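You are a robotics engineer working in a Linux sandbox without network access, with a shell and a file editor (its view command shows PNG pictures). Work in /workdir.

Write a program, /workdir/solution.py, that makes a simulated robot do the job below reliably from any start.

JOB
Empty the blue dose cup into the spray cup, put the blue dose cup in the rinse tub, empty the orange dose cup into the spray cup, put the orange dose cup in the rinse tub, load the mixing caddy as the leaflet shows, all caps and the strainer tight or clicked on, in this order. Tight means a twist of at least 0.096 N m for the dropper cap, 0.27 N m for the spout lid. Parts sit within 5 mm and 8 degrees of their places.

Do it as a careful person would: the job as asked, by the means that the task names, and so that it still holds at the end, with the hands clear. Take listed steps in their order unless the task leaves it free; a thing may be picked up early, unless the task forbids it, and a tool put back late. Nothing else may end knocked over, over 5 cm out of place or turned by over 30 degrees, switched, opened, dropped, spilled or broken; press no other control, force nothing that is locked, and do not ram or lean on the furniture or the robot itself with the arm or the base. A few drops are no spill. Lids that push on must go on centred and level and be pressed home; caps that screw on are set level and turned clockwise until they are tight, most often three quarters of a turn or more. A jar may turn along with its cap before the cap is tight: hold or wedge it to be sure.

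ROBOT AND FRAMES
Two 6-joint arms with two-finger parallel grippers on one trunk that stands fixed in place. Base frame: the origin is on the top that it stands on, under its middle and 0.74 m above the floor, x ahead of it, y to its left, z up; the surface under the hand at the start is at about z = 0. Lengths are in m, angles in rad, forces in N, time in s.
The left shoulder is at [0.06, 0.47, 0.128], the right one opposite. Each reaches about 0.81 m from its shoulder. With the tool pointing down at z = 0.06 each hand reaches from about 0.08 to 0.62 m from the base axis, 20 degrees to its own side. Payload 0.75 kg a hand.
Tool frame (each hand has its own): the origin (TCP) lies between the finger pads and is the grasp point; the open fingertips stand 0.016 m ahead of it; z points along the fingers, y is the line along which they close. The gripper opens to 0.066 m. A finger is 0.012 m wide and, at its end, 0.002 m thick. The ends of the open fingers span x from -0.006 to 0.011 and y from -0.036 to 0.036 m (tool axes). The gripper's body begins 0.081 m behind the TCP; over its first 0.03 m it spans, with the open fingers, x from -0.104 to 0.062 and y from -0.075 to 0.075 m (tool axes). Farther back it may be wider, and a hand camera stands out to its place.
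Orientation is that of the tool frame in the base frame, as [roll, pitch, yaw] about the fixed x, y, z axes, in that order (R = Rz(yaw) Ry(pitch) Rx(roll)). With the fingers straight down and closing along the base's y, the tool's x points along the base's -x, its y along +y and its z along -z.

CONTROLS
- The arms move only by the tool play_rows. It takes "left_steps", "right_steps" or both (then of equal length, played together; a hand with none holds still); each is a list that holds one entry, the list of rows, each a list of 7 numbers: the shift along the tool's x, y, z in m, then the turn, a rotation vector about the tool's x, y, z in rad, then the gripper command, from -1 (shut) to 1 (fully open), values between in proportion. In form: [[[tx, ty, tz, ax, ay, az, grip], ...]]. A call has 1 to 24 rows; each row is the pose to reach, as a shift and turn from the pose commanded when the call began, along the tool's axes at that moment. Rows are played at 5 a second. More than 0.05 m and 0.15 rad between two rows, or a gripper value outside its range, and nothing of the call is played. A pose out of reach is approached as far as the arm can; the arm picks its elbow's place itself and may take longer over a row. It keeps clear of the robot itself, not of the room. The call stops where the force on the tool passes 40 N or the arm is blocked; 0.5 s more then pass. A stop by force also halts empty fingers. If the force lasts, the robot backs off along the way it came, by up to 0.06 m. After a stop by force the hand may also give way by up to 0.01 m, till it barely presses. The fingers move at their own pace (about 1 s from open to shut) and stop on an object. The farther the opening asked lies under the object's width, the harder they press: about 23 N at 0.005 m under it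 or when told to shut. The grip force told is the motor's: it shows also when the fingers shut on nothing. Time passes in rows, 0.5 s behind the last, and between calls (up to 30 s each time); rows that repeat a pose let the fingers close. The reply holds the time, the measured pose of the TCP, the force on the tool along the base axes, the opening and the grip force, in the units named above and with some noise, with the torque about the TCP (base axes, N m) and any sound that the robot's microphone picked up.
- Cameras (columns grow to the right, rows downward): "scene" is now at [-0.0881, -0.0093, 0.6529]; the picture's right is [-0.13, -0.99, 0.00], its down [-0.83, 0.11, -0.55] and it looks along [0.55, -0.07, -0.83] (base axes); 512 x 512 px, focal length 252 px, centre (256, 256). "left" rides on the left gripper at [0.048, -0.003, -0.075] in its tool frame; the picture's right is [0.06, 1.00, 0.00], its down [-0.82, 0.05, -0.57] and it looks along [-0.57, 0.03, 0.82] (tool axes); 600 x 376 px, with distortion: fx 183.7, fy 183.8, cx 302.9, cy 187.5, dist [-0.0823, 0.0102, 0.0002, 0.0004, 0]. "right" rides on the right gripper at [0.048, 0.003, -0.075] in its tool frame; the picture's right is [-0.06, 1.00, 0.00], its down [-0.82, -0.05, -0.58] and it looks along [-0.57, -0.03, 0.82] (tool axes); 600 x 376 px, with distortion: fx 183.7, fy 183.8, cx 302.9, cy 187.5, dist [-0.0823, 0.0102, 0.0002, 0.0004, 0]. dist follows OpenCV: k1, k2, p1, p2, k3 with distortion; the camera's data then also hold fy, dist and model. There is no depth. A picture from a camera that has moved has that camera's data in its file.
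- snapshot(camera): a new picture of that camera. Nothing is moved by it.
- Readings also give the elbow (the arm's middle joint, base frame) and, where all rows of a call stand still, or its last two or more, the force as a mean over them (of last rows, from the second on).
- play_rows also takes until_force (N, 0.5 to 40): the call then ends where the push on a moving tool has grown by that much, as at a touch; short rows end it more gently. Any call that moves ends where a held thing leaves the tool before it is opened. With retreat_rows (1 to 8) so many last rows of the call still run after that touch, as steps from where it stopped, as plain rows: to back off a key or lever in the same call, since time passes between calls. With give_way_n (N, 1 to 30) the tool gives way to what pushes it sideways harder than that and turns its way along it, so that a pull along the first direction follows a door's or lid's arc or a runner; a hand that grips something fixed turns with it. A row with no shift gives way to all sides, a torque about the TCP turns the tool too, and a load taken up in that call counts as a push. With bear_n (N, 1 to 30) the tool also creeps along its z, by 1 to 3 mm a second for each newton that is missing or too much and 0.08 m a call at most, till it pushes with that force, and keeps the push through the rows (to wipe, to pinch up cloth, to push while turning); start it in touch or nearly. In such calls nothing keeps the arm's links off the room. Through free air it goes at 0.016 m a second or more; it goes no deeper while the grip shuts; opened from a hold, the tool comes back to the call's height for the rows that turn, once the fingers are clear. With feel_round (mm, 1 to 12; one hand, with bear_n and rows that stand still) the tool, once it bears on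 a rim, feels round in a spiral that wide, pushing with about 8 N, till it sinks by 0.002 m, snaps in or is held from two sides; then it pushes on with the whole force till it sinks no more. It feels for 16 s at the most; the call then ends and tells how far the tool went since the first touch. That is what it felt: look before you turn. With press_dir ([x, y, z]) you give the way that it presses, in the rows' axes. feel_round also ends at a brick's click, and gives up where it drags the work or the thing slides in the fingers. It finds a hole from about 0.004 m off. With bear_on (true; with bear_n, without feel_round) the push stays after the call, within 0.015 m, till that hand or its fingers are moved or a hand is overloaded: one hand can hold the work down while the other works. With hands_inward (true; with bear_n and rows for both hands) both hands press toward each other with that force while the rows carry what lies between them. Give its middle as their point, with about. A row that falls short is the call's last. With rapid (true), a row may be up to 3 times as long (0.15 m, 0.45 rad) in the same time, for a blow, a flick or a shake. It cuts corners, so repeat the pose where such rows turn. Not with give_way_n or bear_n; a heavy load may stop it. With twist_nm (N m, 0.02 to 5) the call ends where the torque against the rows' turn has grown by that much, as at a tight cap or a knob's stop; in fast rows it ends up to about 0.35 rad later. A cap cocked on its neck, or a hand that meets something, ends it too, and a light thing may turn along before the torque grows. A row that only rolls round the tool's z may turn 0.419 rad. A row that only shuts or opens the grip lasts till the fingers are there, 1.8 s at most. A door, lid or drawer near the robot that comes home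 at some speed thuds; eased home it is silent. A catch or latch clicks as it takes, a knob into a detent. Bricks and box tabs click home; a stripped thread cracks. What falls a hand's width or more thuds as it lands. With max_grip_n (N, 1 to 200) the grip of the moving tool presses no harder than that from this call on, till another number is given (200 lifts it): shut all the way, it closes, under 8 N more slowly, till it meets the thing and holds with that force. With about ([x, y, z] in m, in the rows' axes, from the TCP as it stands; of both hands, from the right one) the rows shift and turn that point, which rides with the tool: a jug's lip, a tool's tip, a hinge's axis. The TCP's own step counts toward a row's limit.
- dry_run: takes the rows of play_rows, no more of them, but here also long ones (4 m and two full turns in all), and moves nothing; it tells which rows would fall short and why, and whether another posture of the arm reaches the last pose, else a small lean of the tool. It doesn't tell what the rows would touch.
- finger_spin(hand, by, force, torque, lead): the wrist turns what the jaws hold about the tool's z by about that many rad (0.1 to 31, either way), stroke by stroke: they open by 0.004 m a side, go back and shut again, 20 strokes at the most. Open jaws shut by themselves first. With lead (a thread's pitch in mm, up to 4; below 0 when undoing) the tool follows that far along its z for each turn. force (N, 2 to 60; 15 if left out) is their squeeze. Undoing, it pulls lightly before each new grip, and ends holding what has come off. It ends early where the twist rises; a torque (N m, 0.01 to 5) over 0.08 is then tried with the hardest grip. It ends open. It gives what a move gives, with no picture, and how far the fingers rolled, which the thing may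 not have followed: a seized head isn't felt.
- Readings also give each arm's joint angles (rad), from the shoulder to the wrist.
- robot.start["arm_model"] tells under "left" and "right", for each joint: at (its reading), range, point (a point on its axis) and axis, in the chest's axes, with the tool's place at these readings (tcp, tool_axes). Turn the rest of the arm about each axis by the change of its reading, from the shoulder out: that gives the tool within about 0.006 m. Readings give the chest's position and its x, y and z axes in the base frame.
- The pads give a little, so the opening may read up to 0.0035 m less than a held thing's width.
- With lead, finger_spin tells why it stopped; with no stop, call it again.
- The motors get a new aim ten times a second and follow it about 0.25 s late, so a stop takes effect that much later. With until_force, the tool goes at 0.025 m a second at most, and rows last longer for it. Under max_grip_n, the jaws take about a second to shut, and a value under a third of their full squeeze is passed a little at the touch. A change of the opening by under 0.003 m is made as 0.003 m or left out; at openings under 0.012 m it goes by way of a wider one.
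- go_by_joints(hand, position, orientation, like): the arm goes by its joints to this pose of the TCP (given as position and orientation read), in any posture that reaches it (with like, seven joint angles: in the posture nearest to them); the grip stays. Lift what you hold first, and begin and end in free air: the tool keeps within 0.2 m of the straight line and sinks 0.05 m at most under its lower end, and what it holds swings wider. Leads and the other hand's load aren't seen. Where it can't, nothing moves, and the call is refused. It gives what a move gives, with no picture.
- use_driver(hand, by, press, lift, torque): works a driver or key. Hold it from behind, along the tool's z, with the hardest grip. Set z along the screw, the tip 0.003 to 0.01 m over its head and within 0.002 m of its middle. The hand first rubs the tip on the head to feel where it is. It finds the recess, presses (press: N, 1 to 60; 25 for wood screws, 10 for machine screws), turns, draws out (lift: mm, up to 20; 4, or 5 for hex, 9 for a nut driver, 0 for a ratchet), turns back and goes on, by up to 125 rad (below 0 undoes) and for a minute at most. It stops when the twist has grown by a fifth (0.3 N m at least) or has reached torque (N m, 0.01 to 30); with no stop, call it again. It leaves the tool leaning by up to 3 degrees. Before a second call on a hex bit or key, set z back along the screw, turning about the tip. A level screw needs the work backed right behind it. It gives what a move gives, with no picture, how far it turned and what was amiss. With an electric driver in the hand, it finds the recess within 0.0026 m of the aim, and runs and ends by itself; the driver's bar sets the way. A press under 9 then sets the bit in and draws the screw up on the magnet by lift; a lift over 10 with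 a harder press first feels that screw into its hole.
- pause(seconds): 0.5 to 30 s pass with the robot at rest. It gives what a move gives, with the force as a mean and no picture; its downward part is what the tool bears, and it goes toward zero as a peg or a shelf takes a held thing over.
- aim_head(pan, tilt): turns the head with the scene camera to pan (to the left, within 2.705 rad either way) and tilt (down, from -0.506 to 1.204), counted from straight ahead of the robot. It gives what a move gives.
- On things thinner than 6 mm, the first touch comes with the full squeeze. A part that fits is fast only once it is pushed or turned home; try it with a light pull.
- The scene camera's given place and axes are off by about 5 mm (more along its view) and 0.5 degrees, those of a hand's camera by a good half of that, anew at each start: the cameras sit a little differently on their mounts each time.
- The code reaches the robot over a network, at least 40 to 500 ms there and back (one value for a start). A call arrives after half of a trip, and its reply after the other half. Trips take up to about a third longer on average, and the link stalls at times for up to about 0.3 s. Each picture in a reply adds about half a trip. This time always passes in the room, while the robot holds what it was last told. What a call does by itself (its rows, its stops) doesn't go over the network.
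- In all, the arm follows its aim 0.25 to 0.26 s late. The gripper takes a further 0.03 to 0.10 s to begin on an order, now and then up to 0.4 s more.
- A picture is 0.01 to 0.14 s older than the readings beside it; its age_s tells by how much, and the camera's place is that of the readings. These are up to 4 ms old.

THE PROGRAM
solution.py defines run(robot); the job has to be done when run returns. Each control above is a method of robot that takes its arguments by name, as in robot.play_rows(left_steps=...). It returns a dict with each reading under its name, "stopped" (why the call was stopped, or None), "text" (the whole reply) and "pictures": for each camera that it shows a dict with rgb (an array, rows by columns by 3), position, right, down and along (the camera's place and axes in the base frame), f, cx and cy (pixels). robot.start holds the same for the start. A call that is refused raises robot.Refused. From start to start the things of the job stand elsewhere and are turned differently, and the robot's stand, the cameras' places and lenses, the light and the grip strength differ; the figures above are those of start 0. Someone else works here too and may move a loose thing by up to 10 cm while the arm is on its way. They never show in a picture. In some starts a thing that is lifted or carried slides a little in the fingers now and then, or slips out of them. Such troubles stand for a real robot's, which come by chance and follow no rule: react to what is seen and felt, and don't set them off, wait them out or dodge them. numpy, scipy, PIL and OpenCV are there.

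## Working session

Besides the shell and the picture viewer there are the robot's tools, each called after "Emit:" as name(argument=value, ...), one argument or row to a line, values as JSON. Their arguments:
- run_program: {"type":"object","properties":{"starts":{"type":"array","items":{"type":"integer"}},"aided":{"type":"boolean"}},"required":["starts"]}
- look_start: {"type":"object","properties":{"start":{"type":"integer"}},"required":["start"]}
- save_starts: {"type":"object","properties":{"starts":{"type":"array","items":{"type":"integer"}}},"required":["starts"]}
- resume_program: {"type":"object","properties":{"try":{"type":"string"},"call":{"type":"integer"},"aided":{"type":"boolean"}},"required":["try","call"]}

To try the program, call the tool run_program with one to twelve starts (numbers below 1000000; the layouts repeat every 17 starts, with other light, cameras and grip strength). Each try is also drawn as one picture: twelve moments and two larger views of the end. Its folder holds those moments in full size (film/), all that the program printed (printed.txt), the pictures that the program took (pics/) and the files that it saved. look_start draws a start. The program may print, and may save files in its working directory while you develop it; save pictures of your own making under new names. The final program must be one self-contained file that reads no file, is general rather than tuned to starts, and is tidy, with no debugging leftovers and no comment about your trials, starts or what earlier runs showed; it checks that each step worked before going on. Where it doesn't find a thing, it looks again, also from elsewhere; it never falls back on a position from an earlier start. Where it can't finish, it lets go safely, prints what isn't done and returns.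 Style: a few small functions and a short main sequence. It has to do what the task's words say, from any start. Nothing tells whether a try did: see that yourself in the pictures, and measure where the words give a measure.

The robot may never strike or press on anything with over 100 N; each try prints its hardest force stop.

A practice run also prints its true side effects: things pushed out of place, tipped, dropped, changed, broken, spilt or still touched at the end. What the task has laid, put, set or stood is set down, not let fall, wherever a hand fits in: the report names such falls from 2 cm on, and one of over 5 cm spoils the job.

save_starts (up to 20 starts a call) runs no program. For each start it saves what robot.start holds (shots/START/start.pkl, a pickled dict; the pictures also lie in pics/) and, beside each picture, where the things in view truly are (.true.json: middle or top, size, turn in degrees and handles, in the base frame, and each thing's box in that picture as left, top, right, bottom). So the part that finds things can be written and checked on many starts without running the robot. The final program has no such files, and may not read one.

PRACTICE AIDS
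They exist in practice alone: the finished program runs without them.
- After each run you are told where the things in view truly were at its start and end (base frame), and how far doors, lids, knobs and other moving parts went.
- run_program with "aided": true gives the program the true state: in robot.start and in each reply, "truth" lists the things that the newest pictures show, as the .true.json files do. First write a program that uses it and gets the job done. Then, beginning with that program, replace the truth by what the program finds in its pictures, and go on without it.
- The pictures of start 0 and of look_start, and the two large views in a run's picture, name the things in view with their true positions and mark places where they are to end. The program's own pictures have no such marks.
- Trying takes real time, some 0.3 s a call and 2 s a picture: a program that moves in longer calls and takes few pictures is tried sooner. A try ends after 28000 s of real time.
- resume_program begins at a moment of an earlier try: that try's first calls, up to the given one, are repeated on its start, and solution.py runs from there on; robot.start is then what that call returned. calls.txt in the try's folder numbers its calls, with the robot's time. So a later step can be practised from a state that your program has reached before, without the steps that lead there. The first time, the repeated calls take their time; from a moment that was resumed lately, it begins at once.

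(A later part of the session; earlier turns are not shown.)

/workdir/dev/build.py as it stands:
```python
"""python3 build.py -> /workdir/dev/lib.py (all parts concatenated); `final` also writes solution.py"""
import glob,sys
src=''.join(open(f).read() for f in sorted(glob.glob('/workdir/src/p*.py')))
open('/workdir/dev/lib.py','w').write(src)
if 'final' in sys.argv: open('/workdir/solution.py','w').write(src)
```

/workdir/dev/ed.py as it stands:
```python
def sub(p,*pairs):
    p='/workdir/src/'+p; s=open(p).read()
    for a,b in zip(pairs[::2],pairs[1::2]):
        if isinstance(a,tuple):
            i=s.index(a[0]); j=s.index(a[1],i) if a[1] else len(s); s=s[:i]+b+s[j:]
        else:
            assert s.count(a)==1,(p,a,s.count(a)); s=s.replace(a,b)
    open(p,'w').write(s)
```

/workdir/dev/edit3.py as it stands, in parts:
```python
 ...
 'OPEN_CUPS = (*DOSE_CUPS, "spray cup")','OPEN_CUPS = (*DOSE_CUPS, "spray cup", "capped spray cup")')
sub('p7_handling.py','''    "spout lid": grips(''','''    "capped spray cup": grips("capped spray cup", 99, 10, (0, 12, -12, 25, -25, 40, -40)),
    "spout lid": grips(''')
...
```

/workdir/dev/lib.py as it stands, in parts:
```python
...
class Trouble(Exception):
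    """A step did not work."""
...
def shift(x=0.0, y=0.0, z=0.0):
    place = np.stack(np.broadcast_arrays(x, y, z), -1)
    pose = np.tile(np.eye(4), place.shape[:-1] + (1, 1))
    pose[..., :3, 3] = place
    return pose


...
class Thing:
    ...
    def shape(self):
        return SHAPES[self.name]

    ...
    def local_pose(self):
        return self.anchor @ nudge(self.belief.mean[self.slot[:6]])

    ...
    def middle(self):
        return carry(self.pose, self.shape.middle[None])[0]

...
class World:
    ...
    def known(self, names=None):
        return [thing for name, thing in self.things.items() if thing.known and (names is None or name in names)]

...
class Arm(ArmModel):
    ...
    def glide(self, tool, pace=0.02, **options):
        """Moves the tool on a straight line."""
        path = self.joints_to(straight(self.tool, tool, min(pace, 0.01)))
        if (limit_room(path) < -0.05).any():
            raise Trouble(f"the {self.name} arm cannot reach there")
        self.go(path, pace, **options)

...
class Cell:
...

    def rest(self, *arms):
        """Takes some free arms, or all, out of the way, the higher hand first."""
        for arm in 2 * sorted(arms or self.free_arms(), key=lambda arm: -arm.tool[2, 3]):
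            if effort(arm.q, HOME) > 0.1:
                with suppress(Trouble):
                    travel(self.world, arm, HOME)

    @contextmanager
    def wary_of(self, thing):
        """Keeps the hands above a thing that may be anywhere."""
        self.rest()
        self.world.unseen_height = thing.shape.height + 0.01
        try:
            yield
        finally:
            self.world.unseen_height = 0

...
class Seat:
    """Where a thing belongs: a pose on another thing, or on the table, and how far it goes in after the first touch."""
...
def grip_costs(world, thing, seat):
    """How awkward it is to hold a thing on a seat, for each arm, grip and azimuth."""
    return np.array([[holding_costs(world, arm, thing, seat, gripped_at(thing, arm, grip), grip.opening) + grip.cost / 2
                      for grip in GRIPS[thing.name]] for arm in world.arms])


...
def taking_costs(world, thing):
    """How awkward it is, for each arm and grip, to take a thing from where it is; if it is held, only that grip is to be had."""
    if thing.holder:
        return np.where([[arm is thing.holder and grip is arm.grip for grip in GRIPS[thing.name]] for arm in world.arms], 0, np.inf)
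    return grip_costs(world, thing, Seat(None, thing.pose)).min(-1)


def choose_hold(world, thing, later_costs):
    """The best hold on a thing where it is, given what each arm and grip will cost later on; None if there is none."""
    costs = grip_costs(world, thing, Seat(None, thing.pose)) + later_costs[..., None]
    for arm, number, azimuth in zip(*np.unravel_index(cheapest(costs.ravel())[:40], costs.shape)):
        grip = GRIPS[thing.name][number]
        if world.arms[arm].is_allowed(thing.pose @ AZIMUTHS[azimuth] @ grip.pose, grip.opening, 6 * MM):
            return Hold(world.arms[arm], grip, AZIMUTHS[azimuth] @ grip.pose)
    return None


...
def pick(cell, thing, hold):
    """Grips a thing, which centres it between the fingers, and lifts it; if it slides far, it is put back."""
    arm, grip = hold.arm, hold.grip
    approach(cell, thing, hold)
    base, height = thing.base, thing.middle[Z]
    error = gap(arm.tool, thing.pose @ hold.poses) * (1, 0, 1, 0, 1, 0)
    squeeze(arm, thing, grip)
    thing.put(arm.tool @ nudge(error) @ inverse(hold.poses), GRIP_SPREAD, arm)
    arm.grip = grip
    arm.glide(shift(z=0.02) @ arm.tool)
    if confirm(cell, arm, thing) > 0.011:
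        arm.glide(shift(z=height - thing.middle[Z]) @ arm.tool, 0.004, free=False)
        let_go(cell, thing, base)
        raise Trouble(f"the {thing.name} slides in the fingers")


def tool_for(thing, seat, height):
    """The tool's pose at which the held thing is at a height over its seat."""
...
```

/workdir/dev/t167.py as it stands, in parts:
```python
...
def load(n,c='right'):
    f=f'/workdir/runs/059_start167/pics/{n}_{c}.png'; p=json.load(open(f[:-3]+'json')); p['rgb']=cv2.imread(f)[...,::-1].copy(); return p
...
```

View /workdir/view/sheet.png

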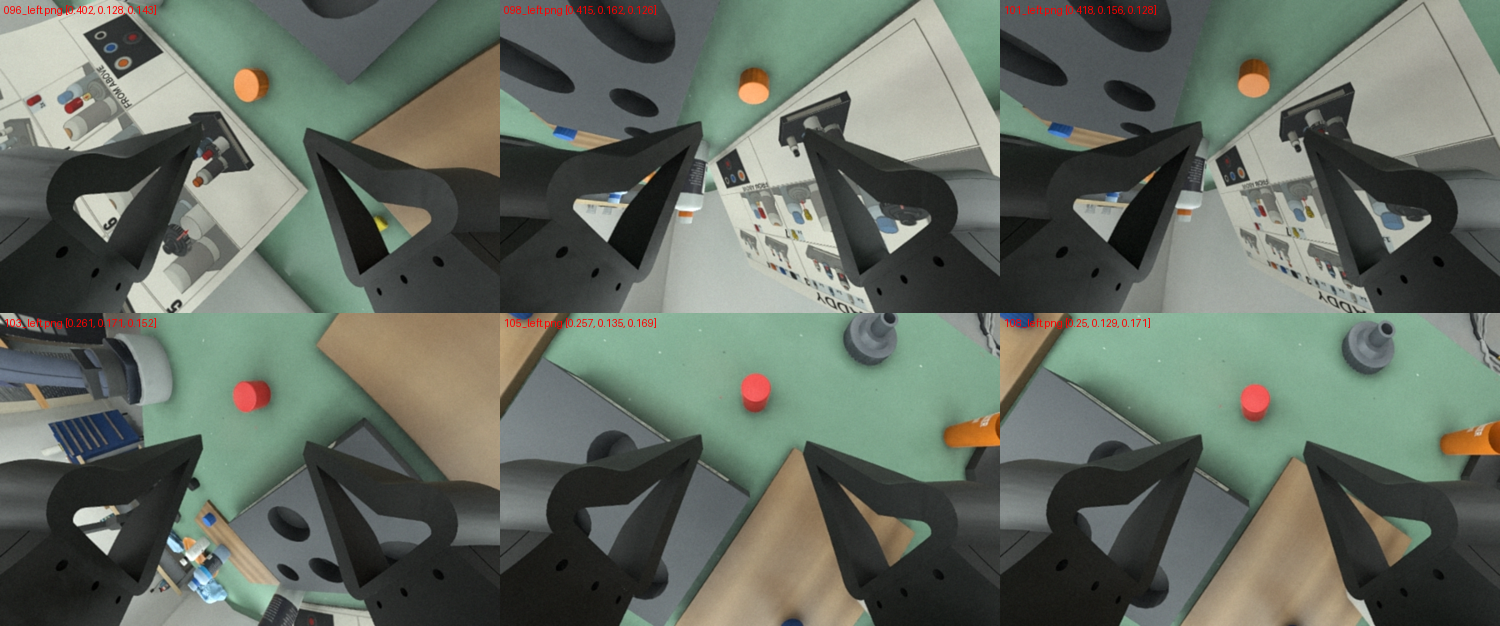

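```bash
cd /workdir/dev; export OMP_NUM_THREADS=1; cat > t_take.py <<'E'
import pickle,sys,glob
from dv import *
from lib import *
for f in ['/workdir/view/ck160_7.pkl','/workdir/runs/062_start160/ck_8.pkl','/workdir/runs/061_start160/ck_7.pkl','/workdir/runs/061_start160/ck_14.pkl','/workdir/runs/061_start160/ck_15.pkl','/workdir/runs/061_start167/ck_7.pkl','/workdir/runs/061_start167/ck_14.pkl','/workdir/runs/061_start167/ck_15.pkl']:
    cell,n=pickle.load(open(f,'rb')); w=cell.world
    print(f[-24:],{t.name:taking_costs(w,t).min(1).round(1).tolist() for t in w.known() if t.base and t.base.name=='caddy'})
E
python3 t_take.py; python3 - <<'E'
from ed import sub
sub('p7_handling.py',
'''@contextmanager
def imagined(''','''def present_seat(thing):
    """Where a thing rests, and how deep it sits in what carries it."""
    return Seat(None, thing.pose, thing.base.shape.height - thing.local_pose[Z, 3] if thing.base else 0)


@contextmanager
def imagined(''',
'''    return grip_costs(world, thing, Seat(None, thing.pose)).min(-1)''','''    return grip_costs(world, thing, present_seat(thing)).min(-1)''',
'''    costs = grip_costs(world, thing, Seat(None, thing.pose)) + later_costs[..., None]''','''    costs = grip_costs(world, thing, present_seat(thing)) + later_costs[..., None]''',
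'''and lifts it; if it slides far, it is put back."""''','''and lifts it clear of its seat; if it slides far, it is put back."""''',
'''    base, height = thing.base, thing.middle[Z]
''','''    base, height, depth = thing.base, thing.middle[Z], present_seat(thing).depth
''',
'''        raise Trouble(f"the {thing.name} slides in the fingers")
''','''        raise Trouble(f"the {thing.name} slides in the fingers")
    if depth > 0:
        arm.glide(shift(z=depth) @ arm.tool)
''')
E
python3 build.py; python3 lint.py; python3 t_take.py
```

```text
workdir/view/ck160_7.pkl {'reducer': [0.1, 1.4], 'gloss': [0.3, 0.4], 'paint': [0.5, 0.1]}
ns/062_start160/ck_8.pkl {'capped reducer': [0.1, 1.1], 'gloss': [0.3, 0.3], 'paint': [0.5, 0.1]}
ns/061_start160/ck_7.pkl {'reducer': [0.1, 0.7], 'gloss': [0.3, 0.3], 'paint': [0.5, 0.1]}
s/061_start160/ck_14.pkl {'capped reducer': [0.1, 0.7], 'capped gloss': [0.3, 0.3], 'capped paint': [0.5, 0.1], 'spray cup': [0.1, 0.1]}
s/061_start160/ck_15.pkl {'capped reducer': [0.1, 0.7], 'capped gloss': [0.3, 0.3], 'capped paint': [0.5, 0.1], 'capped spray cup': [0.2, 0.2]}
ns/061_start167/ck_7.pkl {'reducer': [0.4, 0.3], 'gloss': [1.0, 0.1], 'paint': [inf, 0.1]}
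s/061_start167/ck_14.pkl {'capped reducer': [0.4, 0.3], 'capped gloss': [1.1, 0.1], 'capped paint': [inf, 0.1], 'spray cup': [0.5, 0.1]}
s/061_start167/ck_15.pkl {'capped reducer': [0.4, 0.3], 'capped gloss': [1.1, 0.1], 'capped paint': [inf, 0.1], 'capped spray cup': [0.5, 0.1]}
unused arg facing eye
long correct 28
workdir/view/ck160_7.pkl {'reducer': [0.1, 1.4], 'gloss': [0.3, 0.4], 'paint': [0.5, 0.1]}
ns/062_start160/ck_8.pkl {'capped reducer': [0.1, 1.4], 'gloss': [0.3, 0.3], 'paint': [0.5, 0.1]}
ns/061_start160/ck_7.pkl {'reducer': [0.1, 0.7], 'gloss': [0.3, 0.3], 'paint': [0.5, 0.1]}
s/061_start160/ck_14.pkl {'capped reducer': [0.1, 0.7], 'capped gloss': [0.3, 0.3], 'capped paint': [0.5, 0.1], 'spray cup': [0.1, 0.1]}
s/061_start160/ck_15.pkl {'capped reducer': [0.1, 0.7], 'capped gloss': [0.3, 0.3], 'capped paint': [0.5, 0.1], 'capped spray cup': [0.2, 0.2]}
ns/061_start167/ck_7.pkl {'reducer': [0.4, 0.3], 'gloss': [1.0, 0.1], 'paint': [inf, 0.1]}
s/061_start167/ck_14.pkl {'capped reducer': [0.4, 0.3], 'capped gloss': [1.1, 0.1], 'capped paint': [inf, 0.1], 'spray cup': [0.5, 0.1]}
s/061_start167/ck_15.pkl {'capped reducer': [0.4, 0.3], 'capped gloss': [1.1, 0.1], 'capped paint': [inf, 0.1], 'capped spray cup': [0.5, 0.1]}
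```

```bash
cd /workdir/dev; export OMP_NUM_THREADS=1; python3 build.py final; cd ..; cp solution.py bak/solution_063.py; rm -rf bak/src_063; cp -r src bak/src_063; md5sum solution.py; wc -l solution.py; python3 -c "import solution"; grep -n -E "open\(|pickle|truth|/workdir" solution.py
```

```text
4694f7bd85efdfda0288b2bfe4e1225e  solution.py
2364 solution.py
```

Emit:
run_program(
  starts=[171,172,173,174,175,176,177,178,179,180,181,182],
)

```text
start 171: the program ran to its end; ended at 2398 s after 1011 calls; force stops 0; side effects: none; picture: runs/063_start171/film.png
truly, at the start (base frame, m): blue dose cup middle [0.462, 0.207, 0.022], turned 156.0 degrees; spray cup middle [0.31, 0.237, 0.049], turned 90.0 degrees; rinse tub inside top [0.25, 0.396, 0.004], turned -78.0 degrees; orange dose cup middle [0.395, 0.167, 0.03], turned -44.0 degrees; mixing caddy middle [0.288, -0.061, 0.016], turned -92.0 degrees; reducer dropper middle [0.42, -0.137, 0.074], turned 80.0 degrees; gloss dropper middle [0.283, -0.328, 0.067], turned -90.0 degrees; paint dropper middle [0.189, -0.425, 0.017], turned -169.0 degrees; dropper cap middle [0.417, -0.352, 0.015], turned -46.0 degrees; dropper cap middle [0.195, -0.245, 0.018], turned 90.0 degrees; dropper cap middle [0.408, -0.271, 0.018], turned -152.0 degrees; spout lid middle [0.102, -0.059, 0.017], turned -117.0 degrees; paint strainer middle [0.374, 0.309, 0.007], turned -61.0 degrees; dust cap middle [0.011, 0.19, 0.014], turned -40.0 degrees; polishing cloth middle [0.288, -0.574, 0.017], its own corners [[0.296, -0.583, 0.001], [0.341, -0.489, 0.001], [0.314, -0.502, 0.034], [0.214, -0.706, 0.001]], 26% lying open; cup board middle [0.286, 0.2, 0.004], turned -90.0 degrees
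truly, at the end (base frame, m): blue dose cup middle [0.285, 0.404, 0.026], turned 77.0 degrees; spray cup middle [0.25, -0.063, 0.049], turned 79.0 degrees; rinse tub inside top [0.25, 0.396, 0.004], turned -78.0 degrees; orange dose cup middle [0.219, 0.387, 0.026], turned -18.0 degrees; mixing caddy middle [0.289, -0.063, 0.016], turned -92.0 degrees; reducer dropper middle [0.329, 0.015, 0.082], turned 100.0 degrees; gloss dropper middle [0.327, -0.07, 0.067], turned -72.0 degrees; paint dropper middle [0.326, -0.143, 0.057], turned -81.0 degrees; dropper cap middle [0.329, 0.015, 0.15], turned -164.0 degrees; dropper cap middle [0.327, -0.07, 0.12], turned -85.0 degrees; dropper cap middle [0.326, -0.143, 0.099], turned 51.0 degrees; spout lid middle [0.25, -0.063, 0.097], turned -75.0 degrees; dust cap middle [0.25, -0.063, 0.114], turned -54.0 degrees; polishing cloth middle [0.288, -0.574, 0.017], its own corners [[0.296, -0.583, 0.001], [0.341, -0.489, 0.001], [0.314, -0.502, 0.034], [0.214, -0.706, 0.001]], 26% lying open; rinse tub middle [0.25, 0.396, 0.011], turned -78.0 degrees; bottle board middle [0.286, -0.29, 0.004], turned -90.0 degrees

start 172: the program ran to its end; ended at 2272 s after 1024 calls; force stops 0; side effects: none; picture: runs/063_start172/film.png
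truly, at the start (base frame, m): blue dose cup middle [0.054, 0.195, 0.022], turned -156.0 degrees; spray cup middle [0.468, 0.14, 0.041], turned 172.0 degrees; rinse tub inside top [0.276, 0.488, 0.004], turned -99.0 degrees; orange dose cup middle [0.222, 0.389, 0.03], turned -73.0 degrees; mixing caddy middle [0.329, 0.049, 0.016], turned -89.0 degrees; reducer dropper middle [0.53, -0.218, 0.074], turned 100.0 degrees; gloss dropper middle [0.346, -0.229, 0.067], turned -95.0 degrees; paint dropper middle [0.149, -0.335, 0.049], turned 109.0 degrees; dropper cap middle [0.562, -0.292, 0.01], turned 20.0 degrees; dropper cap middle [0.266, -0.138, 0.018], turned 85.0 degrees; dropper cap middle [0.454, -0.036, 0.01], turned 149.0 degrees; spout lid middle [0.145, -0.001, 0.017], turned 0.0 degrees; paint strainer middle [0.489, 0.303, 0.007], turned 63.0 degrees; dust cap middle [0.362, 0.37, 0.022], turned -151.0 degrees; polishing cloth middle [0.338, -0.474, 0.017], its own corners [[0.346, -0.483, 0.001], [0.391, -0.389, 0.001], [0.364, -0.402, 0.034], [0.264, -0.606, 0.001]], 26% lying open; cup board middle [0.336, 0.3, 0.004], turned -90.0 degrees
truly, at the end (base frame, m): blue dose cup middle [0.312, 0.483, 0.026], turned -108.0 degrees; spray cup middle [0.291, 0.048, 0.049], turned 158.0 degrees; rinse tub inside top [0.276, 0.488, 0.004], turned -99.0 degrees; orange dose cup middle [0.241, 0.494, 0.026], turned -45.0 degrees; mixing caddy middle [0.329, 0.049, 0.016], turned -89.0 degrees; reducer dropper middle [0.367, 0.129, 0.082], turned -177.0 degrees; gloss dropper middle [0.367, 0.044, 0.067], turned -64.0 degrees; paint dropper middle [0.369, -0.031, 0.057], turned 120.0 degrees; dropper cap middle [0.367, 0.129, 0.15], turned -158.0 degrees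; dropper cap middle [0.367, 0.044, 0.12], turned 35.0 degrees; dropper cap middle [0.369, -0.031, 0.099], turned -12.0 degrees; spout lid middle [0.291, 0.048, 0.097], turned -15.0 degrees; dust cap middle [0.291, 0.048, 0.114], turned 167.0 degrees; polishing cloth middle [0.338, -0.474, 0.017], its own corners [[0.346, -0.483, 0.001], [0.391, -0.389, 0.001], [0.364, -0.402, 0.034], [0.264, -0.606, 0.001]], 26% lying open; rinse tub middle [0.276, 0.488, 0.011], turned -99.0 degrees; cup board middle [0.336, 0.3, 0.004], turned -90.0 degrees

start 173: the program ran to its end; ended at 2350 s after 1045 calls; force stops 0; side effects: none; picture: runs/063_start173/film.png
truly, at the start (base frame, m): blue dose cup middle [0.155, -0.057, 0.022], turned -28.0 degrees; spray cup middle [0.407, 0.3, 0.047], turned -110.0 degrees; rinse tub inside top [0.235, 0.391, 0.004], turned -108.0 degrees; orange dose cup middle [0.375, 0.162, 0.03], turned -159.0 degrees; mixing caddy middle [0.293, -0.058, 0.016], turned -89.0 degrees; reducer dropper middle [0.436, -0.394, 0.074], turned 93.0 degrees; gloss dropper middle [0.287, -0.329, 0.067], turned -88.0 degrees; paint dropper middle [0.258, -0.417, 0.049], turned 97.0 degrees; dropper cap middle [0.367, -0.232, 0.018], turned -48.0 degrees; dropper cap middle [0.197, -0.248, 0.018], turned 92.0 degrees; dropper cap middle [0.412, -0.097, 0.01], turned -30.0 degrees; spout lid middle [0.035, 0.177, 0.017], turned -90.0 degrees; paint strainer middle [0.32, 0.25, 0.015], turned 109.0 degrees; dust cap middle [0.108, 0.166, 0.014], turned -96.0 degrees; polishing cloth middle [0.288, -0.574, 0.017], its own corners [[0.296, -0.583, 0.001], [0.341, -0.489, 0.001], [0.314, -0.502, 0.034], [0.214, -0.706, 0.001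]], 26% lying open; cup board middle [0.297, 0.203, 0.004], turned -94.0 degrees
truly, at the end (base frame, m): blue dose cup middle [0.269, 0.377, 0.026], turned -107.0 degrees; spray cup middle [0.256, -0.061, 0.049], turned 126.0 degrees; rinse tub inside top [0.235, 0.391, 0.004], turned -108.0 degrees; orange dose cup middle [0.203, 0.401, 0.026], turned 173.0 degrees; mixing caddy middle [0.293, -0.059, 0.016], turned -89.0 degrees; reducer dropper middle [0.329, 0.023, 0.082], turned 138.0 degrees; gloss dropper middle [0.33, -0.063, 0.067], turned -62.0 degrees; paint dropper middle [0.334, -0.137, 0.057], turned 137.0 degrees; dropper cap middle [0.329, 0.023, 0.15], turned 152.0 degrees; dropper cap middle [0.33, -0.063, 0.12], turned -88.0 degrees; dropper cap middle [0.334, -0.137, 0.099], turned -177.0 degrees; spout lid middle [0.256, -0.061, 0.097], turned -56.0 degrees; dust cap middle [0.256, -0.061, 0.114], turned -49.0 degrees; polishing cloth middle [0.288, -0.574, 0.017], its own corners [[0.296, -0.583, 0.001], [0.341, -0.489, 0.001], [0.314, -0.502, 0.034], [0.214, -0.706, 0.001]], 26% lying open; rinse tub middle [0.235, 0.391, 0.011], turned -108.0 degrees; bottle board middle [0.289, -0.29, 0.004], turned -88.0 degrees

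start 174: the program ran to its end; ended at 2365 s after 1063 calls; force stops 0; side effects: none; picture: runs/063_start174/film.png
truly, at the start (base frame, m): blue dose cup middle [0.256, 0.176, 0.03], turned 156.0 degrees; spray cup middle [0.458, -0.158, 0.041], turned -89.0 degrees; rinse tub inside top [0.291, 0.334, 0.004], turned -77.0 degrees; orange dose cup middle [0.41, 0.139, 0.03], turned 28.0 degrees; mixing caddy middle [0.316, -0.1, 0.016], turned -97.0 degrees; reducer dropper middle [0.457, -0.383, 0.082], turned -105.0 degrees; gloss dropper middle [0.333, -0.378, 0.067], turned -90.0 degrees; paint dropper middle [0.291, -0.455, 0.049], turned 178.0 degrees; dropper cap middle [0.423, -0.477, 0.01], turned -52.0 degrees; dropper cap middle [0.245, -0.295, 0.018], turned 90.0 degrees; dropper cap middle [0.482, -0.302, 0.013], turned -95.0 degrees; spout lid middle [0.098, 0.136, 0.017], turned 114.0 degrees; paint strainer middle [0.416, 0.07, 0.016], turned -22.0 degrees; dust cap middle [0.494, 0.211, 0.014], turned -99.0 degrees; cup board middle [0.336, 0.15, 0.004], turned -90.0 degrees; rinse tub middle [0.291, 0.334, 0.011], turned -77.0 degrees
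truly, at the end (base frame, m): blue dose cup middle [0.328, 0.343, 0.026], turned -145.0 degrees; spray cup middle [0.28, -0.094, 0.049], turned -124.0 degrees; rinse tub inside top [0.291, 0.334, 0.004], turned -77.0 degrees; orange dose cup middle [0.259, 0.326, 0.026], turned -86.0 degrees; mixing caddy middle [0.318, -0.1, 0.016], turned -97.0 degrees; reducer dropper middle [0.366, -0.024, 0.082], turned -63.0 degrees; gloss dropper middle [0.354, -0.111, 0.067], turned -55.0 degrees; paint dropper middle [0.347, -0.184, 0.057], turned -150.0 degrees; dropper cap middle [0.366, -0.024, 0.15], turned -176.0 degrees; dropper cap middle [0.354, -0.111, 0.12], turned -73.0 degrees; dropper cap middle [0.347, -0.184, 0.099], turned 122.0 degrees; spout lid middle [0.28, -0.094, 0.097], turned 34.0 degrees; dust cap middle [0.28, -0.094, 0.114], turned -171.0 degrees; rinse tub middle [0.291, 0.334, 0.011], turned -77.0 degrees; polishing cloth middle [0.338, -0.624, 0.017], its own corners [[0.346, -0.633, 0.001], [0.391, -0.539, 0.001], [0.364, -0.552, 0.034], [0.264, -0.756, 0.001]], 26% lying open; bottle board middle [0.335, -0.34, 0.004], turned -90.0 degrees

start 175: the program ran to its end; ended at 2466 s after 1149 calls; force stops 0; side effects: none; picture: runs/063_start175/film.png
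truly, at the start (base frame, m): blue dose cup middle [0.536, 0.324, 0.022], turned 68.0 degrees; spray cup middle [0.196, 0.014, 0.041], turned -21.0 degrees; rinse tub inside top [0.303, 0.438, 0.004], turned -85.0 degrees; orange dose cup middle [0.436, 0.225, 0.03], turned 19.0 degrees; mixing caddy middle [0.336, 0.0, 0.016], turned -90.0 degrees; reducer dropper middle [0.094, -0.103, 0.074], turned -43.0 degrees; gloss dropper middle [0.333, -0.278, 0.067], turned -90.0 degrees; paint dropper middle [0.104, -0.321, 0.049], turned -3.0 degrees; dropper cap middle [0.452, -0.124, 0.01], turned 53.0 degrees; dropper cap middle [0.245, -0.195, 0.018], turned 90.0 degrees; dropper cap middle [0.312, -0.206, 0.018], turned -49.0 degrees; spout lid middle [0.446, 0.303, 0.025], turned -166.0 degrees; paint strainer middle [0.182, 0.37, 0.007], turned 176.0 degrees; dust cap middle [0.337, 0.37, 0.014], turned 0.0 degrees; polishing cloth middle [0.338, -0.524, 0.017], its own corners [[0.346, -0.533, 0.001], [0.391, -0.439, 0.001], [0.364, -0.452, 0.034], [0.264, -0.656, 0.001]], 26% lying open; cup board middle [0.336, 0.25, 0.004], turned -90.0 degrees
truly, at the end (base frame, m): blue dose cup middle [0.338, 0.441, 0.026], turned -47.0 degrees; spray cup middle [0.297, 0.001, 0.049], turned -3.0 degrees; rinse tub inside top [0.303, 0.438, 0.004], turned -85.0 degrees; orange dose cup middle [0.27, 0.439, 0.026], turned 42.0 degrees; mixing caddy middle [0.336, 0.002, 0.016], turned -90.0 degrees; reducer dropper middle [0.375, 0.083, 0.082], turned 13.0 degrees; gloss dropper middle [0.373, -0.002, 0.067], turned -63.0 degrees; paint dropper middle [0.374, -0.078, 0.057], turned -27.0 degrees; dropper cap middle [0.375, 0.083, 0.15], turned 178.0 degrees; dropper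 cap middle [0.373, -0.002, 0.12], turned -68.0 degrees; dropper cap middle [0.374, -0.078, 0.099], turned 145.0 degrees; spout lid middle [0.297, 0.001, 0.097], turned 162.0 degrees; dust cap middle [0.297, 0.001, 0.115], turned -2.0 degrees; polishing cloth middle [0.338, -0.524, 0.017], its own corners [[0.346, -0.533, 0.001], [0.391, -0.439, 0.001], [0.364, -0.452, 0.034], [0.264, -0.656, 0.001]], 26% lying open; rinse tub middle [0.303, 0.438, 0.011], turned -85.0 degrees; cup board middle [0.336, 0.25, 0.004], turned -90.0 degrees

start 176: the program ran to its end; ended at 2524 s after 1072 calls; force stops 0; side effects: none; picture: runs/063_start176/film.png
truly, at the start (base frame, m): blue dose cup middle [0.492, 0.224, 0.022], turned 177.0 degrees; spray cup middle [0.252, 0.128, 0.049], turned 71.0 degrees; rinse tub inside top [0.288, 0.386, 0.004], turned -101.0 degrees; orange dose cup middle [0.466, 0.339, 0.022], turned 6.0 degrees; mixing caddy middle [0.336, -0.05, 0.016], turned -90.0 degrees; reducer dropper middle [0.568, -0.334, 0.025], turned 93.0 degrees; gloss dropper middle [0.333, -0.328, 0.067], turned -90.0 degrees; paint dropper middle [0.133, -0.346, 0.018], turned 91.0 degrees; dropper cap middle [0.381, -0.267, 0.018], turned 168.0 degrees; dropper cap middle [0.245, -0.245, 0.018], turned 90.0 degrees; dropper cap middle [0.465, -0.094, 0.01], turned -177.0 degrees; spout lid middle [0.153, 0.199, 0.021], turned -4.0 degrees; paint strainer middle [0.26, 0.276, 0.015], turned -112.0 degrees; dust cap middle [0.304, 0.28, 0.022], turned -84.0 degrees; polishing cloth middle [0.338, -0.574, 0.017], its own corners [[0.346, -0.583, 0.001], [0.391, -0.489, 0.001], [0.364, -0.502, 0.034], [0.264, -0.706, 0.001]], 26% lying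 open; cup board middle [0.307, 0.204, 0.004], turned -95.0 degrees
truly, at the end (base frame, m): blue dose cup middle [0.323, 0.379, 0.026], turned -116.0 degrees; spray cup middle [0.297, -0.05, 0.049], turned 77.0 degrees; rinse tub inside top [0.288, 0.386, 0.004], turned -101.0 degrees; orange dose cup middle [0.254, 0.393, 0.026], turned 60.0 degrees; mixing caddy middle [0.336, -0.05, 0.016], turned -90.0 degrees; reducer dropper middle [0.373, 0.031, 0.082], turned 139.0 degrees; gloss dropper middle [0.373, -0.054, 0.067], turned -61.0 degrees; paint dropper middle [0.373, -0.129, 0.057], turned 93.0 degrees; dropper cap middle [0.373, 0.031, 0.15], turned 154.0 degrees; dropper cap middle [0.373, -0.054, 0.12], turned -81.0 degrees; dropper cap middle [0.373, -0.129, 0.099], turned 22.0 degrees; spout lid middle [0.297, -0.05, 0.097], turned -33.0 degrees; dust cap middle [0.297, -0.05, 0.114], turned -132.0 degrees; rinse tub middle [0.288, 0.386, 0.011], turned -101.0 degrees; polishing cloth middle [0.338, -0.574, 0.017], its own corners [[0.346, -0.583, 0.001], [0.391, -0.489, 0.001], [0.364, -0.502, 0.034], [0.264, -0.706, 0.001]], 26% lying open; bottle board middle [0.336, -0.29, 0.004], turned -90.0 degrees

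start 177: the program ran to its end; ended at 2281 s after 1035 calls; force stops 0; side effects: none; picture: runs/063_start177/film.png
truly, at the start (base frame, m): blue dose cup middle [0.383, 0.274, 0.03], turned -16.0 degrees; spray cup middle [0.287, 0.316, 0.049], turned -54.0 degrees; rinse tub inside top [0.309, 0.422, 0.004], turned -86.0 degrees; orange dose cup middle [0.078, 0.328, 0.022], turned -22.0 degrees; mixing caddy middle [0.336, 0.0, 0.016], turned -90.0 degrees; reducer dropper middle [0.465, -0.134, 0.074], turned 28.0 degrees; gloss dropper middle [0.333, -0.278, 0.067], turned -90.0 degrees; paint dropper middle [0.283, -0.38, 0.049], turned 37.0 degrees; dropper cap middle [0.472, 0.059, 0.01], turned 53.0 degrees; dropper cap middle [0.245, -0.195, 0.018], turned 90.0 degrees; dropper cap middle [0.164, -0.152, 0.01], turned 158.0 degrees; spout lid middle [0.049, 0.167, 0.017], turned 6.0 degrees; paint strainer middle [0.483, 0.243, 0.007], turned -94.0 degrees; dust cap middle [0.19, 0.097, 0.014], turned 159.0 degrees; polishing cloth middle [0.338, -0.524, 0.017], its own corners [[0.346, -0.533, 0.001], [0.391, -0.439, 0.001], [0.364, -0.452, 0.034], [0.264, -0.656, 0.001]], 26% lying open; cup board middle [0.336, 0.25, 0.004], turned -90.0 degrees
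truly, at the end (base frame, m): blue dose cup middle [0.344, 0.425, 0.026], turned -34.0 degrees; spray cup middle [0.298, -0.002, 0.049], turned -75.0 degrees; rinse tub inside top [0.309, 0.422, 0.004], turned -86.0 degrees; orange dose cup middle [0.274, 0.42, 0.026], turned 63.0 degrees; mixing caddy middle [0.336, 0.0, 0.016], turned -90.0 degrees; reducer dropper middle [0.374, 0.08, 0.082], turned 49.0 degrees; gloss dropper middle [0.376, -0.006, 0.067], turned -76.0 degrees; paint dropper middle [0.375, -0.08, 0.057], turned 71.0 degrees; dropper cap middle [0.374, 0.08, 0.15], turned -135.0 degrees; dropper cap middle [0.376, -0.006, 0.12], turned -53.0 degrees; dropper cap middle [0.375, -0.08, 0.099], turned -46.0 degrees; spout lid middle [0.298, -0.002, 0.097], turned 62.0 degrees; dust cap middle [0.298, -0.002, 0.114], turned 176.0 degrees; polishing cloth middle [0.338, -0.524, 0.017], its own corners [[0.346, -0.533, 0.001], [0.391, -0.439, 0.001], [0.364, -0.452, 0.034], [0.264, -0.656, 0.001]], 26% lying open; rinse tub middle [0.309, 0.422, 0.011], turned -86.0 degrees; cup board middle [0.336, 0.25, 0.004], turned -90.0 degrees

start 178: the program ran to its end; ended at 2482 s after 1059 calls; force stops 0; side effects: none; picture: runs/063_start178/film.png
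truly, at the start (base frame, m): blue dose cup middle [0.531, 0.206, 0.022], turned -82.0 degrees; spray cup middle [0.155, -0.042, 0.041], turned -68.0 degrees; rinse tub inside top [0.275, 0.308, 0.004], turned -91.0 degrees; orange dose cup middle [0.077, 0.126, 0.022], turned 84.0 degrees; mixing caddy middle [0.286, -0.1, 0.016], turned -90.0 degrees; reducer dropper middle [0.425, -0.068, 0.074], turned 111.0 degrees; gloss dropper middle [0.283, -0.378, 0.067], turned -90.0 degrees; paint dropper middle [0.185, -0.474, 0.049], turned 2.0 degrees; dropper cap middle [0.503, -0.362, 0.01], turned 11.0 degrees; dropper cap middle [0.195, -0.295, 0.018], turned 90.0 degrees; dropper cap middle [0.428, 0.019, 0.01], turned 162.0 degrees; spout lid middle [0.156, 0.145, 0.024], turned 100.0 degrees; paint strainer middle [0.384, 0.069, 0.015], turned 143.0 degrees; dust cap middle [0.307, 0.202, 0.022], turned -26.0 degrees; cup board middle [0.286, 0.15, 0.004], turned -90.0 degrees; polishing cloth middle [0.288, -0.624, 0.017], its own corners [[0.296, -0.633, 0.001], [0.341, -0.539, 0.001], [0.314, -0.552, 0.034], [0.214, -0.756, 0.001]], 26% lying open
truly, at the end (base frame, m): blue dose cup middle [0.309, 0.308, 0.026], turned 2.0 degrees; spray cup middle [0.248, -0.098, 0.049], turned -133.0 degrees; rinse tub inside top [0.276, 0.308, 0.004], turned -91.0 degrees; orange dose cup middle [0.24, 0.313, 0.026], turned 50.0 degrees; mixing caddy middle [0.286, -0.1, 0.016], turned -90.0 degrees; reducer dropper middle [0.323, -0.02, 0.082], turned 78.0 degrees; gloss dropper middle [0.323, -0.104, 0.067], turned -58.0 degrees; paint dropper middle [0.324, -0.18, 0.057], turned 16.0 degrees; dropper cap middle [0.323, -0.02, 0.15], turned 170.0 degrees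; dropper cap middle [0.323, -0.104, 0.12], turned -84.0 degrees; dropper cap middle [0.324, -0.18, 0.099], turned -15.0 degrees; spout lid middle [0.248, -0.098, 0.097], turned -153.0 degrees; dust cap middle [0.248, -0.098, 0.114], turned -45.0 degrees; polishing cloth middle [0.288, -0.624, 0.017], its own corners [[0.296, -0.633, 0.001], [0.341, -0.539, 0.001], [0.314, -0.552, 0.034], [0.214, -0.756, 0.001]], 26% lying open; bottle board middle [0.286, -0.34, 0.004], turned -90.0 degrees; rinse tub middle [0.276, 0.308, 0.011], turned -91.0 degrees

start 179: the program ran to its end; ended at 2182 s after 990 calls; force stops 0; side effects: none; picture: runs/063_start179/film.png
truly, at the start (base frame, m): blue dose cup middle [0.59, 0.233, 0.022], turned -22.0 degrees; spray cup middle [0.306, 0.196, 0.049], turned -55.0 degrees; rinse tub inside top [0.332, 0.443, 0.004], turned -85.0 degrees; orange dose cup middle [0.333, 0.334, 0.03], turned -120.0 degrees; mixing caddy middle [0.326, -0.002, 0.016], turned -88.0 degrees; reducer dropper middle [0.13, -0.168, 0.074], turned -170.0 degrees; gloss dropper middle [0.333, -0.278, 0.067], turned -90.0 degrees; paint dropper middle [0.235, -0.345, 0.049], turned 10.0 degrees; dropper cap middle [0.206, 0.093, 0.01], turned -84.0 degrees; dropper cap middle [0.245, -0.195, 0.018], turned 90.0 degrees; dropper cap middle [0.441, -0.151, 0.014], turned -153.0 degrees; spout lid middle [0.405, 0.206, 0.025], turned -70.0 degrees; paint strainer middle [0.215, 0.252, 0.015], turned 1.0 degrees; dust cap middle [0.449, 0.033, 0.014], turned -54.0 degrees; polishing cloth middle [0.338, -0.524, 0.017], its own corners [[0.346, -0.533, 0.001], [0.391, -0.439, 0.001], [0.364, -0.452, 0.034], [0.264, -0.656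, 0.001]], 26% lying open; cup board middle [0.329, 0.246, 0.004], turned -89.0 degrees
truly, at the end (base frame, m): blue dose cup middle [0.366, 0.446, 0.026], turned -129.0 degrees; spray cup middle [0.29, -0.005, 0.049], turned -74.0 degrees; rinse tub inside top [0.332, 0.443, 0.004], turned -85.0 degrees; orange dose cup middle [0.298, 0.44, 0.026], turned -88.0 degrees; mixing caddy middle [0.326, -0.004, 0.016], turned -88.0 degrees; reducer dropper middle [0.362, 0.078, 0.082], turned 170.0 degrees; gloss dropper middle [0.364, -0.009, 0.067], turned -65.0 degrees; paint dropper middle [0.368, -0.083, 0.057], turned 27.0 degrees; dropper cap middle [0.362, 0.078, 0.15], turned 88.0 degrees; dropper cap middle [0.364, -0.009, 0.12], turned -60.0 degrees; dropper cap middle [0.368, -0.083, 0.099], turned -12.0 degrees; spout lid middle [0.29, -0.005, 0.097], turned -92.0 degrees; dust cap middle [0.29, -0.005, 0.114], turned -13.0 degrees; polishing cloth middle [0.338, -0.524, 0.017], its own corners [[0.346, -0.533, 0.001], [0.391, -0.439, 0.001], [0.364, -0.452, 0.034], [0.264, -0.656, 0.001]], 26% lying open; rinse tub middle [0.332, 0.443, 0.011], turned -85.0 degrees; cup board middle [0.329, 0.247, 0.004], turned -89.0 degrees

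start 180: the program ran to its end; ended at 2153 s after 952 calls; force stops 0; side effects: none; picture: runs/063_start180/film.png
truly, at the start (base frame, m): blue dose cup middle [0.439, 0.059, 0.022], turned -101.0 degrees; spray cup middle [0.243, 0.152, 0.049], turned 12.0 degrees; rinse tub inside top [0.264, 0.374, 0.004], turned -92.0 degrees; orange dose cup middle [0.109, 0.166, 0.022], turned 114.0 degrees; mixing caddy middle [0.297, -0.037, 0.016], turned -88.0 degrees; reducer dropper middle [0.368, -0.299, 0.082], turned 57.0 degrees; gloss dropper middle [0.297, -0.327, 0.067], turned -94.0 degrees; paint dropper middle [0.065, -0.313, 0.049], turned 170.0 degrees; dropper cap middle [0.206, -0.303, 0.018], turned 31.0 degrees; dropper cap middle [0.215, -0.238, 0.018], turned 86.0 degrees; dropper cap middle [0.455, 0.005, 0.01], turned -14.0 degrees; spout lid middle [0.138, 0.053, 0.017], turned 76.0 degrees; paint strainer middle [0.297, 0.281, 0.015], turned 4.0 degrees; dust cap middle [0.133, 0.234, 0.018], turned -65.0 degrees; polishing cloth middle [0.288, -0.574, 0.017], its own corners [[0.296, -0.583, 0.001], [0.341, -0.489, 0.001], [0.314, -0.502, 0.034], [0.214, -0.706, 0.001]], 26% lying open; cup board middle [0.275, 0.21, 0.004], turned -85.0 degrees
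truly, at the end (base frame, m): blue dose cup middle [0.299, 0.372, 0.026], turned 129.0 degrees; spray cup middle [0.258, -0.039, 0.049], turned 47.0 degrees; rinse tub inside top [0.264, 0.374, 0.004], turned -92.0 degrees; orange dose cup middle [0.229, 0.374, 0.026], turned 179.0 degrees; mixing caddy middle [0.297, -0.037, 0.016], turned -88.0 degrees; reducer dropper middle [0.332, 0.043, 0.082], turned 87.0 degrees; gloss dropper middle [0.334, -0.041, 0.067], turned -65.0 degrees; paint dropper middle [0.338, -0.116, 0.057], turned 137.0 degrees; dropper cap middle [0.332, 0.043, 0.15], turned -59.0 degrees; dropper cap middle [0.334, -0.041, 0.12], turned -87.0 degrees; dropper cap middle [0.338, -0.116, 0.099], turned -178.0 degrees; spout lid middle [0.258, -0.039, 0.097], turned 47.0 degrees; dust cap middle [0.258, -0.039, 0.114], turned 28.0 degrees; polishing cloth middle [0.288, -0.574, 0.017], its own corners [[0.296, -0.583, 0.001], [0.341, -0.489, 0.001], [0.314, -0.502, 0.034], [0.214, -0.706, 0.001]], 26% lying open; rinse tub middle [0.264, 0.374, 0.011], turned -92.0 degrees; bottle board middle [0.303, -0.289, 0.004], turned -94.0 degrees

start 181: the program ran to its end; ended at 2313 s after 1038 calls; force stops 0; side effects: none; picture: runs/063_start181/film.png
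truly, at the start (base frame, m): blue dose cup middle [0.443, 0.248, 0.03], turned 162.0 degrees; spray cup middle [0.535, 0.338, 0.041], turned -111.0 degrees; rinse tub inside top [0.28, 0.426, 0.004], turned -78.0 degrees; orange dose cup middle [0.152, 0.289, 0.022], turned 1.0 degrees; mixing caddy middle [0.34, -0.008, 0.016], turned -90.0 degrees; reducer dropper middle [0.451, -0.307, 0.082], turned 175.0 degrees; gloss dropper middle [0.329, -0.282, 0.067], turned -90.0 degrees; paint dropper middle [0.268, -0.343, 0.049], turned -97.0 degrees; dropper cap middle [0.463, -0.212, 0.015], turned 29.0 degrees; dropper cap middle [0.241, -0.199, 0.018], turned 90.0 degrees; dropper cap middle [0.392, -0.177, 0.018], turned -91.0 degrees; spout lid middle [0.274, 0.23, 0.025], turned 145.0 degrees; paint strainer middle [0.164, 0.218, 0.007], turned 154.0 degrees; dust cap middle [0.188, 0.067, 0.014], turned -157.0 degrees; polishing cloth middle [0.338, -0.524, 0.017], its own corners [[0.346, -0.533, 0.001], [0.391, -0.439, 0.001], [0.364, -0.452, 0.034], [0.264, -0.656, 0.001]], 26% lying open; cup board middle [0.324, 0.257, 0.004], turned -90.0 degrees
truly, at the end (base frame, m): blue dose cup middle [0.313, 0.434, 0.026], turned -122.0 degrees; spray cup middle [0.302, -0.008, 0.049], turned -142.0 degrees; rinse tub inside top [0.28, 0.426, 0.004], turned -78.0 degrees; orange dose cup middle [0.245, 0.418, 0.026], turned 82.0 degrees; mixing caddy middle [0.34, -0.007, 0.016], turned -90.0 degrees; reducer dropper middle [0.379, 0.074, 0.082], turned -147.0 degrees; gloss dropper middle [0.378, -0.012, 0.067], turned -69.0 degrees; paint dropper middle [0.378, -0.087, 0.057], turned -75.0 degrees; dropper cap middle [0.379, 0.074, 0.15], turned -122.0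 degrees; dropper cap middle [0.378, -0.012, 0.12], turned -51.0 degrees; dropper cap middle [0.378, -0.087, 0.099], turned 89.0 degrees; spout lid middle [0.302, -0.008, 0.097], turned 135.0 degrees; dust cap middle [0.302, -0.008, 0.114], turned -148.0 degrees; rinse tub middle [0.28, 0.426, 0.011], turned -78.0 degrees; polishing cloth middle [0.338, -0.524, 0.017], its own corners [[0.346, -0.533, 0.001], [0.391, -0.439, 0.001], [0.364, -0.452, 0.034], [0.264, -0.656, 0.001]], 26% lying open; cup board middle [0.324, 0.257, 0.004], turned -90.0 degrees

start 182: the program ran to its end; ended at 4415 s after 1689 calls; force stops 0; side effects: none; picture: runs/063_start182/film.png
truly, at the start (base frame, m): blue dose cup middle [0.561, 0.27, 0.022], turned 44.0 degrees; spray cup middle [0.26, 0.204, 0.049], turned 8.0 degrees; rinse tub inside top [0.297, 0.338, 0.004], turned -109.0 degrees; orange dose cup middle [0.316, 0.089, 0.03], turned -114.0 degrees; mixing caddy middle [0.349, -0.106, 0.016], turned -88.0 degrees; reducer dropper middle [0.56, -0.353, 0.026], turned 77.0 degrees; gloss dropper middle [0.333, -0.378, 0.067], turned -90.0 degrees; paint dropper middle [0.368, -0.469, 0.049], turned -111.0 degrees; dropper cap middle [0.465, -0.439, 0.01], turned -180.0 degrees; dropper cap middle [0.245, -0.295, 0.018], turned 90.0 degrees; dropper cap middle [0.472, 0.02, 0.01], turned -132.0 degrees; spout lid middle [0.451, 0.179, 0.025], turned 41.0 degrees; paint strainer middle [0.229, 0.039, 0.007], turned 140.0 degrees; dust cap middle [0.474, -0.066, 0.014], turned -34.0 degrees; cup board middle [0.336, 0.15, 0.004], turned -90.0 degrees; rinse tub middle [0.297, 0.338, 0.011], turned -109.0 degrees
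truly, at the end (base frame, m): blue dose cup middle [0.331, 0.327, 0.026], turned -106.0 degrees; spray cup middle [0.262, 0.201, 0.049], turned 4.0 degrees; rinse tub inside top [0.297, 0.338, 0.004], turned -109.0 degrees; orange dose cup middle [0.265, 0.35, 0.026], turned -160.0 degrees; mixing caddy middle [0.282, -0.121, 0.016], turned -93.0 degrees; reducer dropper middle [0.323, -0.044, 0.082], turned -82.0 degrees; gloss dropper middle [0.319, -0.128, 0.067], turned -55.0 degrees; paint dropper middle [0.315, -0.203, 0.057], turned -59.0 degrees; dropper cap middle [0.323, -0.044, 0.15], turned 86.0 degrees; dropper cap middle [0.319, -0.128, 0.12], turned -82.0 degrees; dropper cap middle [0.184, 0.153, 0.01], turned 173.0 degrees; spout lid middle [0.453, 0.179, 0.025], turned 41.0 degrees; paint strainer middle [0.229, 0.039, 0.007], turned 140.0 degrees; dust cap middle [0.474, -0.066, 0.014], turned -34.0 degrees; rinse tub middle [0.297, 0.338, 0.011], turned -109.0 degrees; bottle board middle [0.336, -0.34, 0.004], turned -90.0 degrees
Giving up, as no grip on the black cap suits. Not done: screw the black cap on the paint; keep the paint in the caddy; put the spray cup in the caddy; screw the spout lid on the spray cup; keep the spray cup in the caddy; click the strainer in; click the dust cap on; keep the reducer in the caddy; keep the gloss in the caddy; keep the paint in the caddy; keep the spray cup in the caddy; keep the blue dose cup in the rinse tub; keep the orange dose cup in the rinse tub
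```

```bash
cd /workdir; md5sum solution.py bak/solution_063.py
```

```text
4694f7bd85efdfda0288b2bfe4e1225e  solution.py
4694f7bd85efdfda0288b2bfe4e1225e  bak/solution_063.py
```

Emit:
save_starts(
  starts=[182],
)

```text
shots/182: start.pkl, pics/000_scene.true.json, pics/000_right.true.json, pics/000_left.true.json
```

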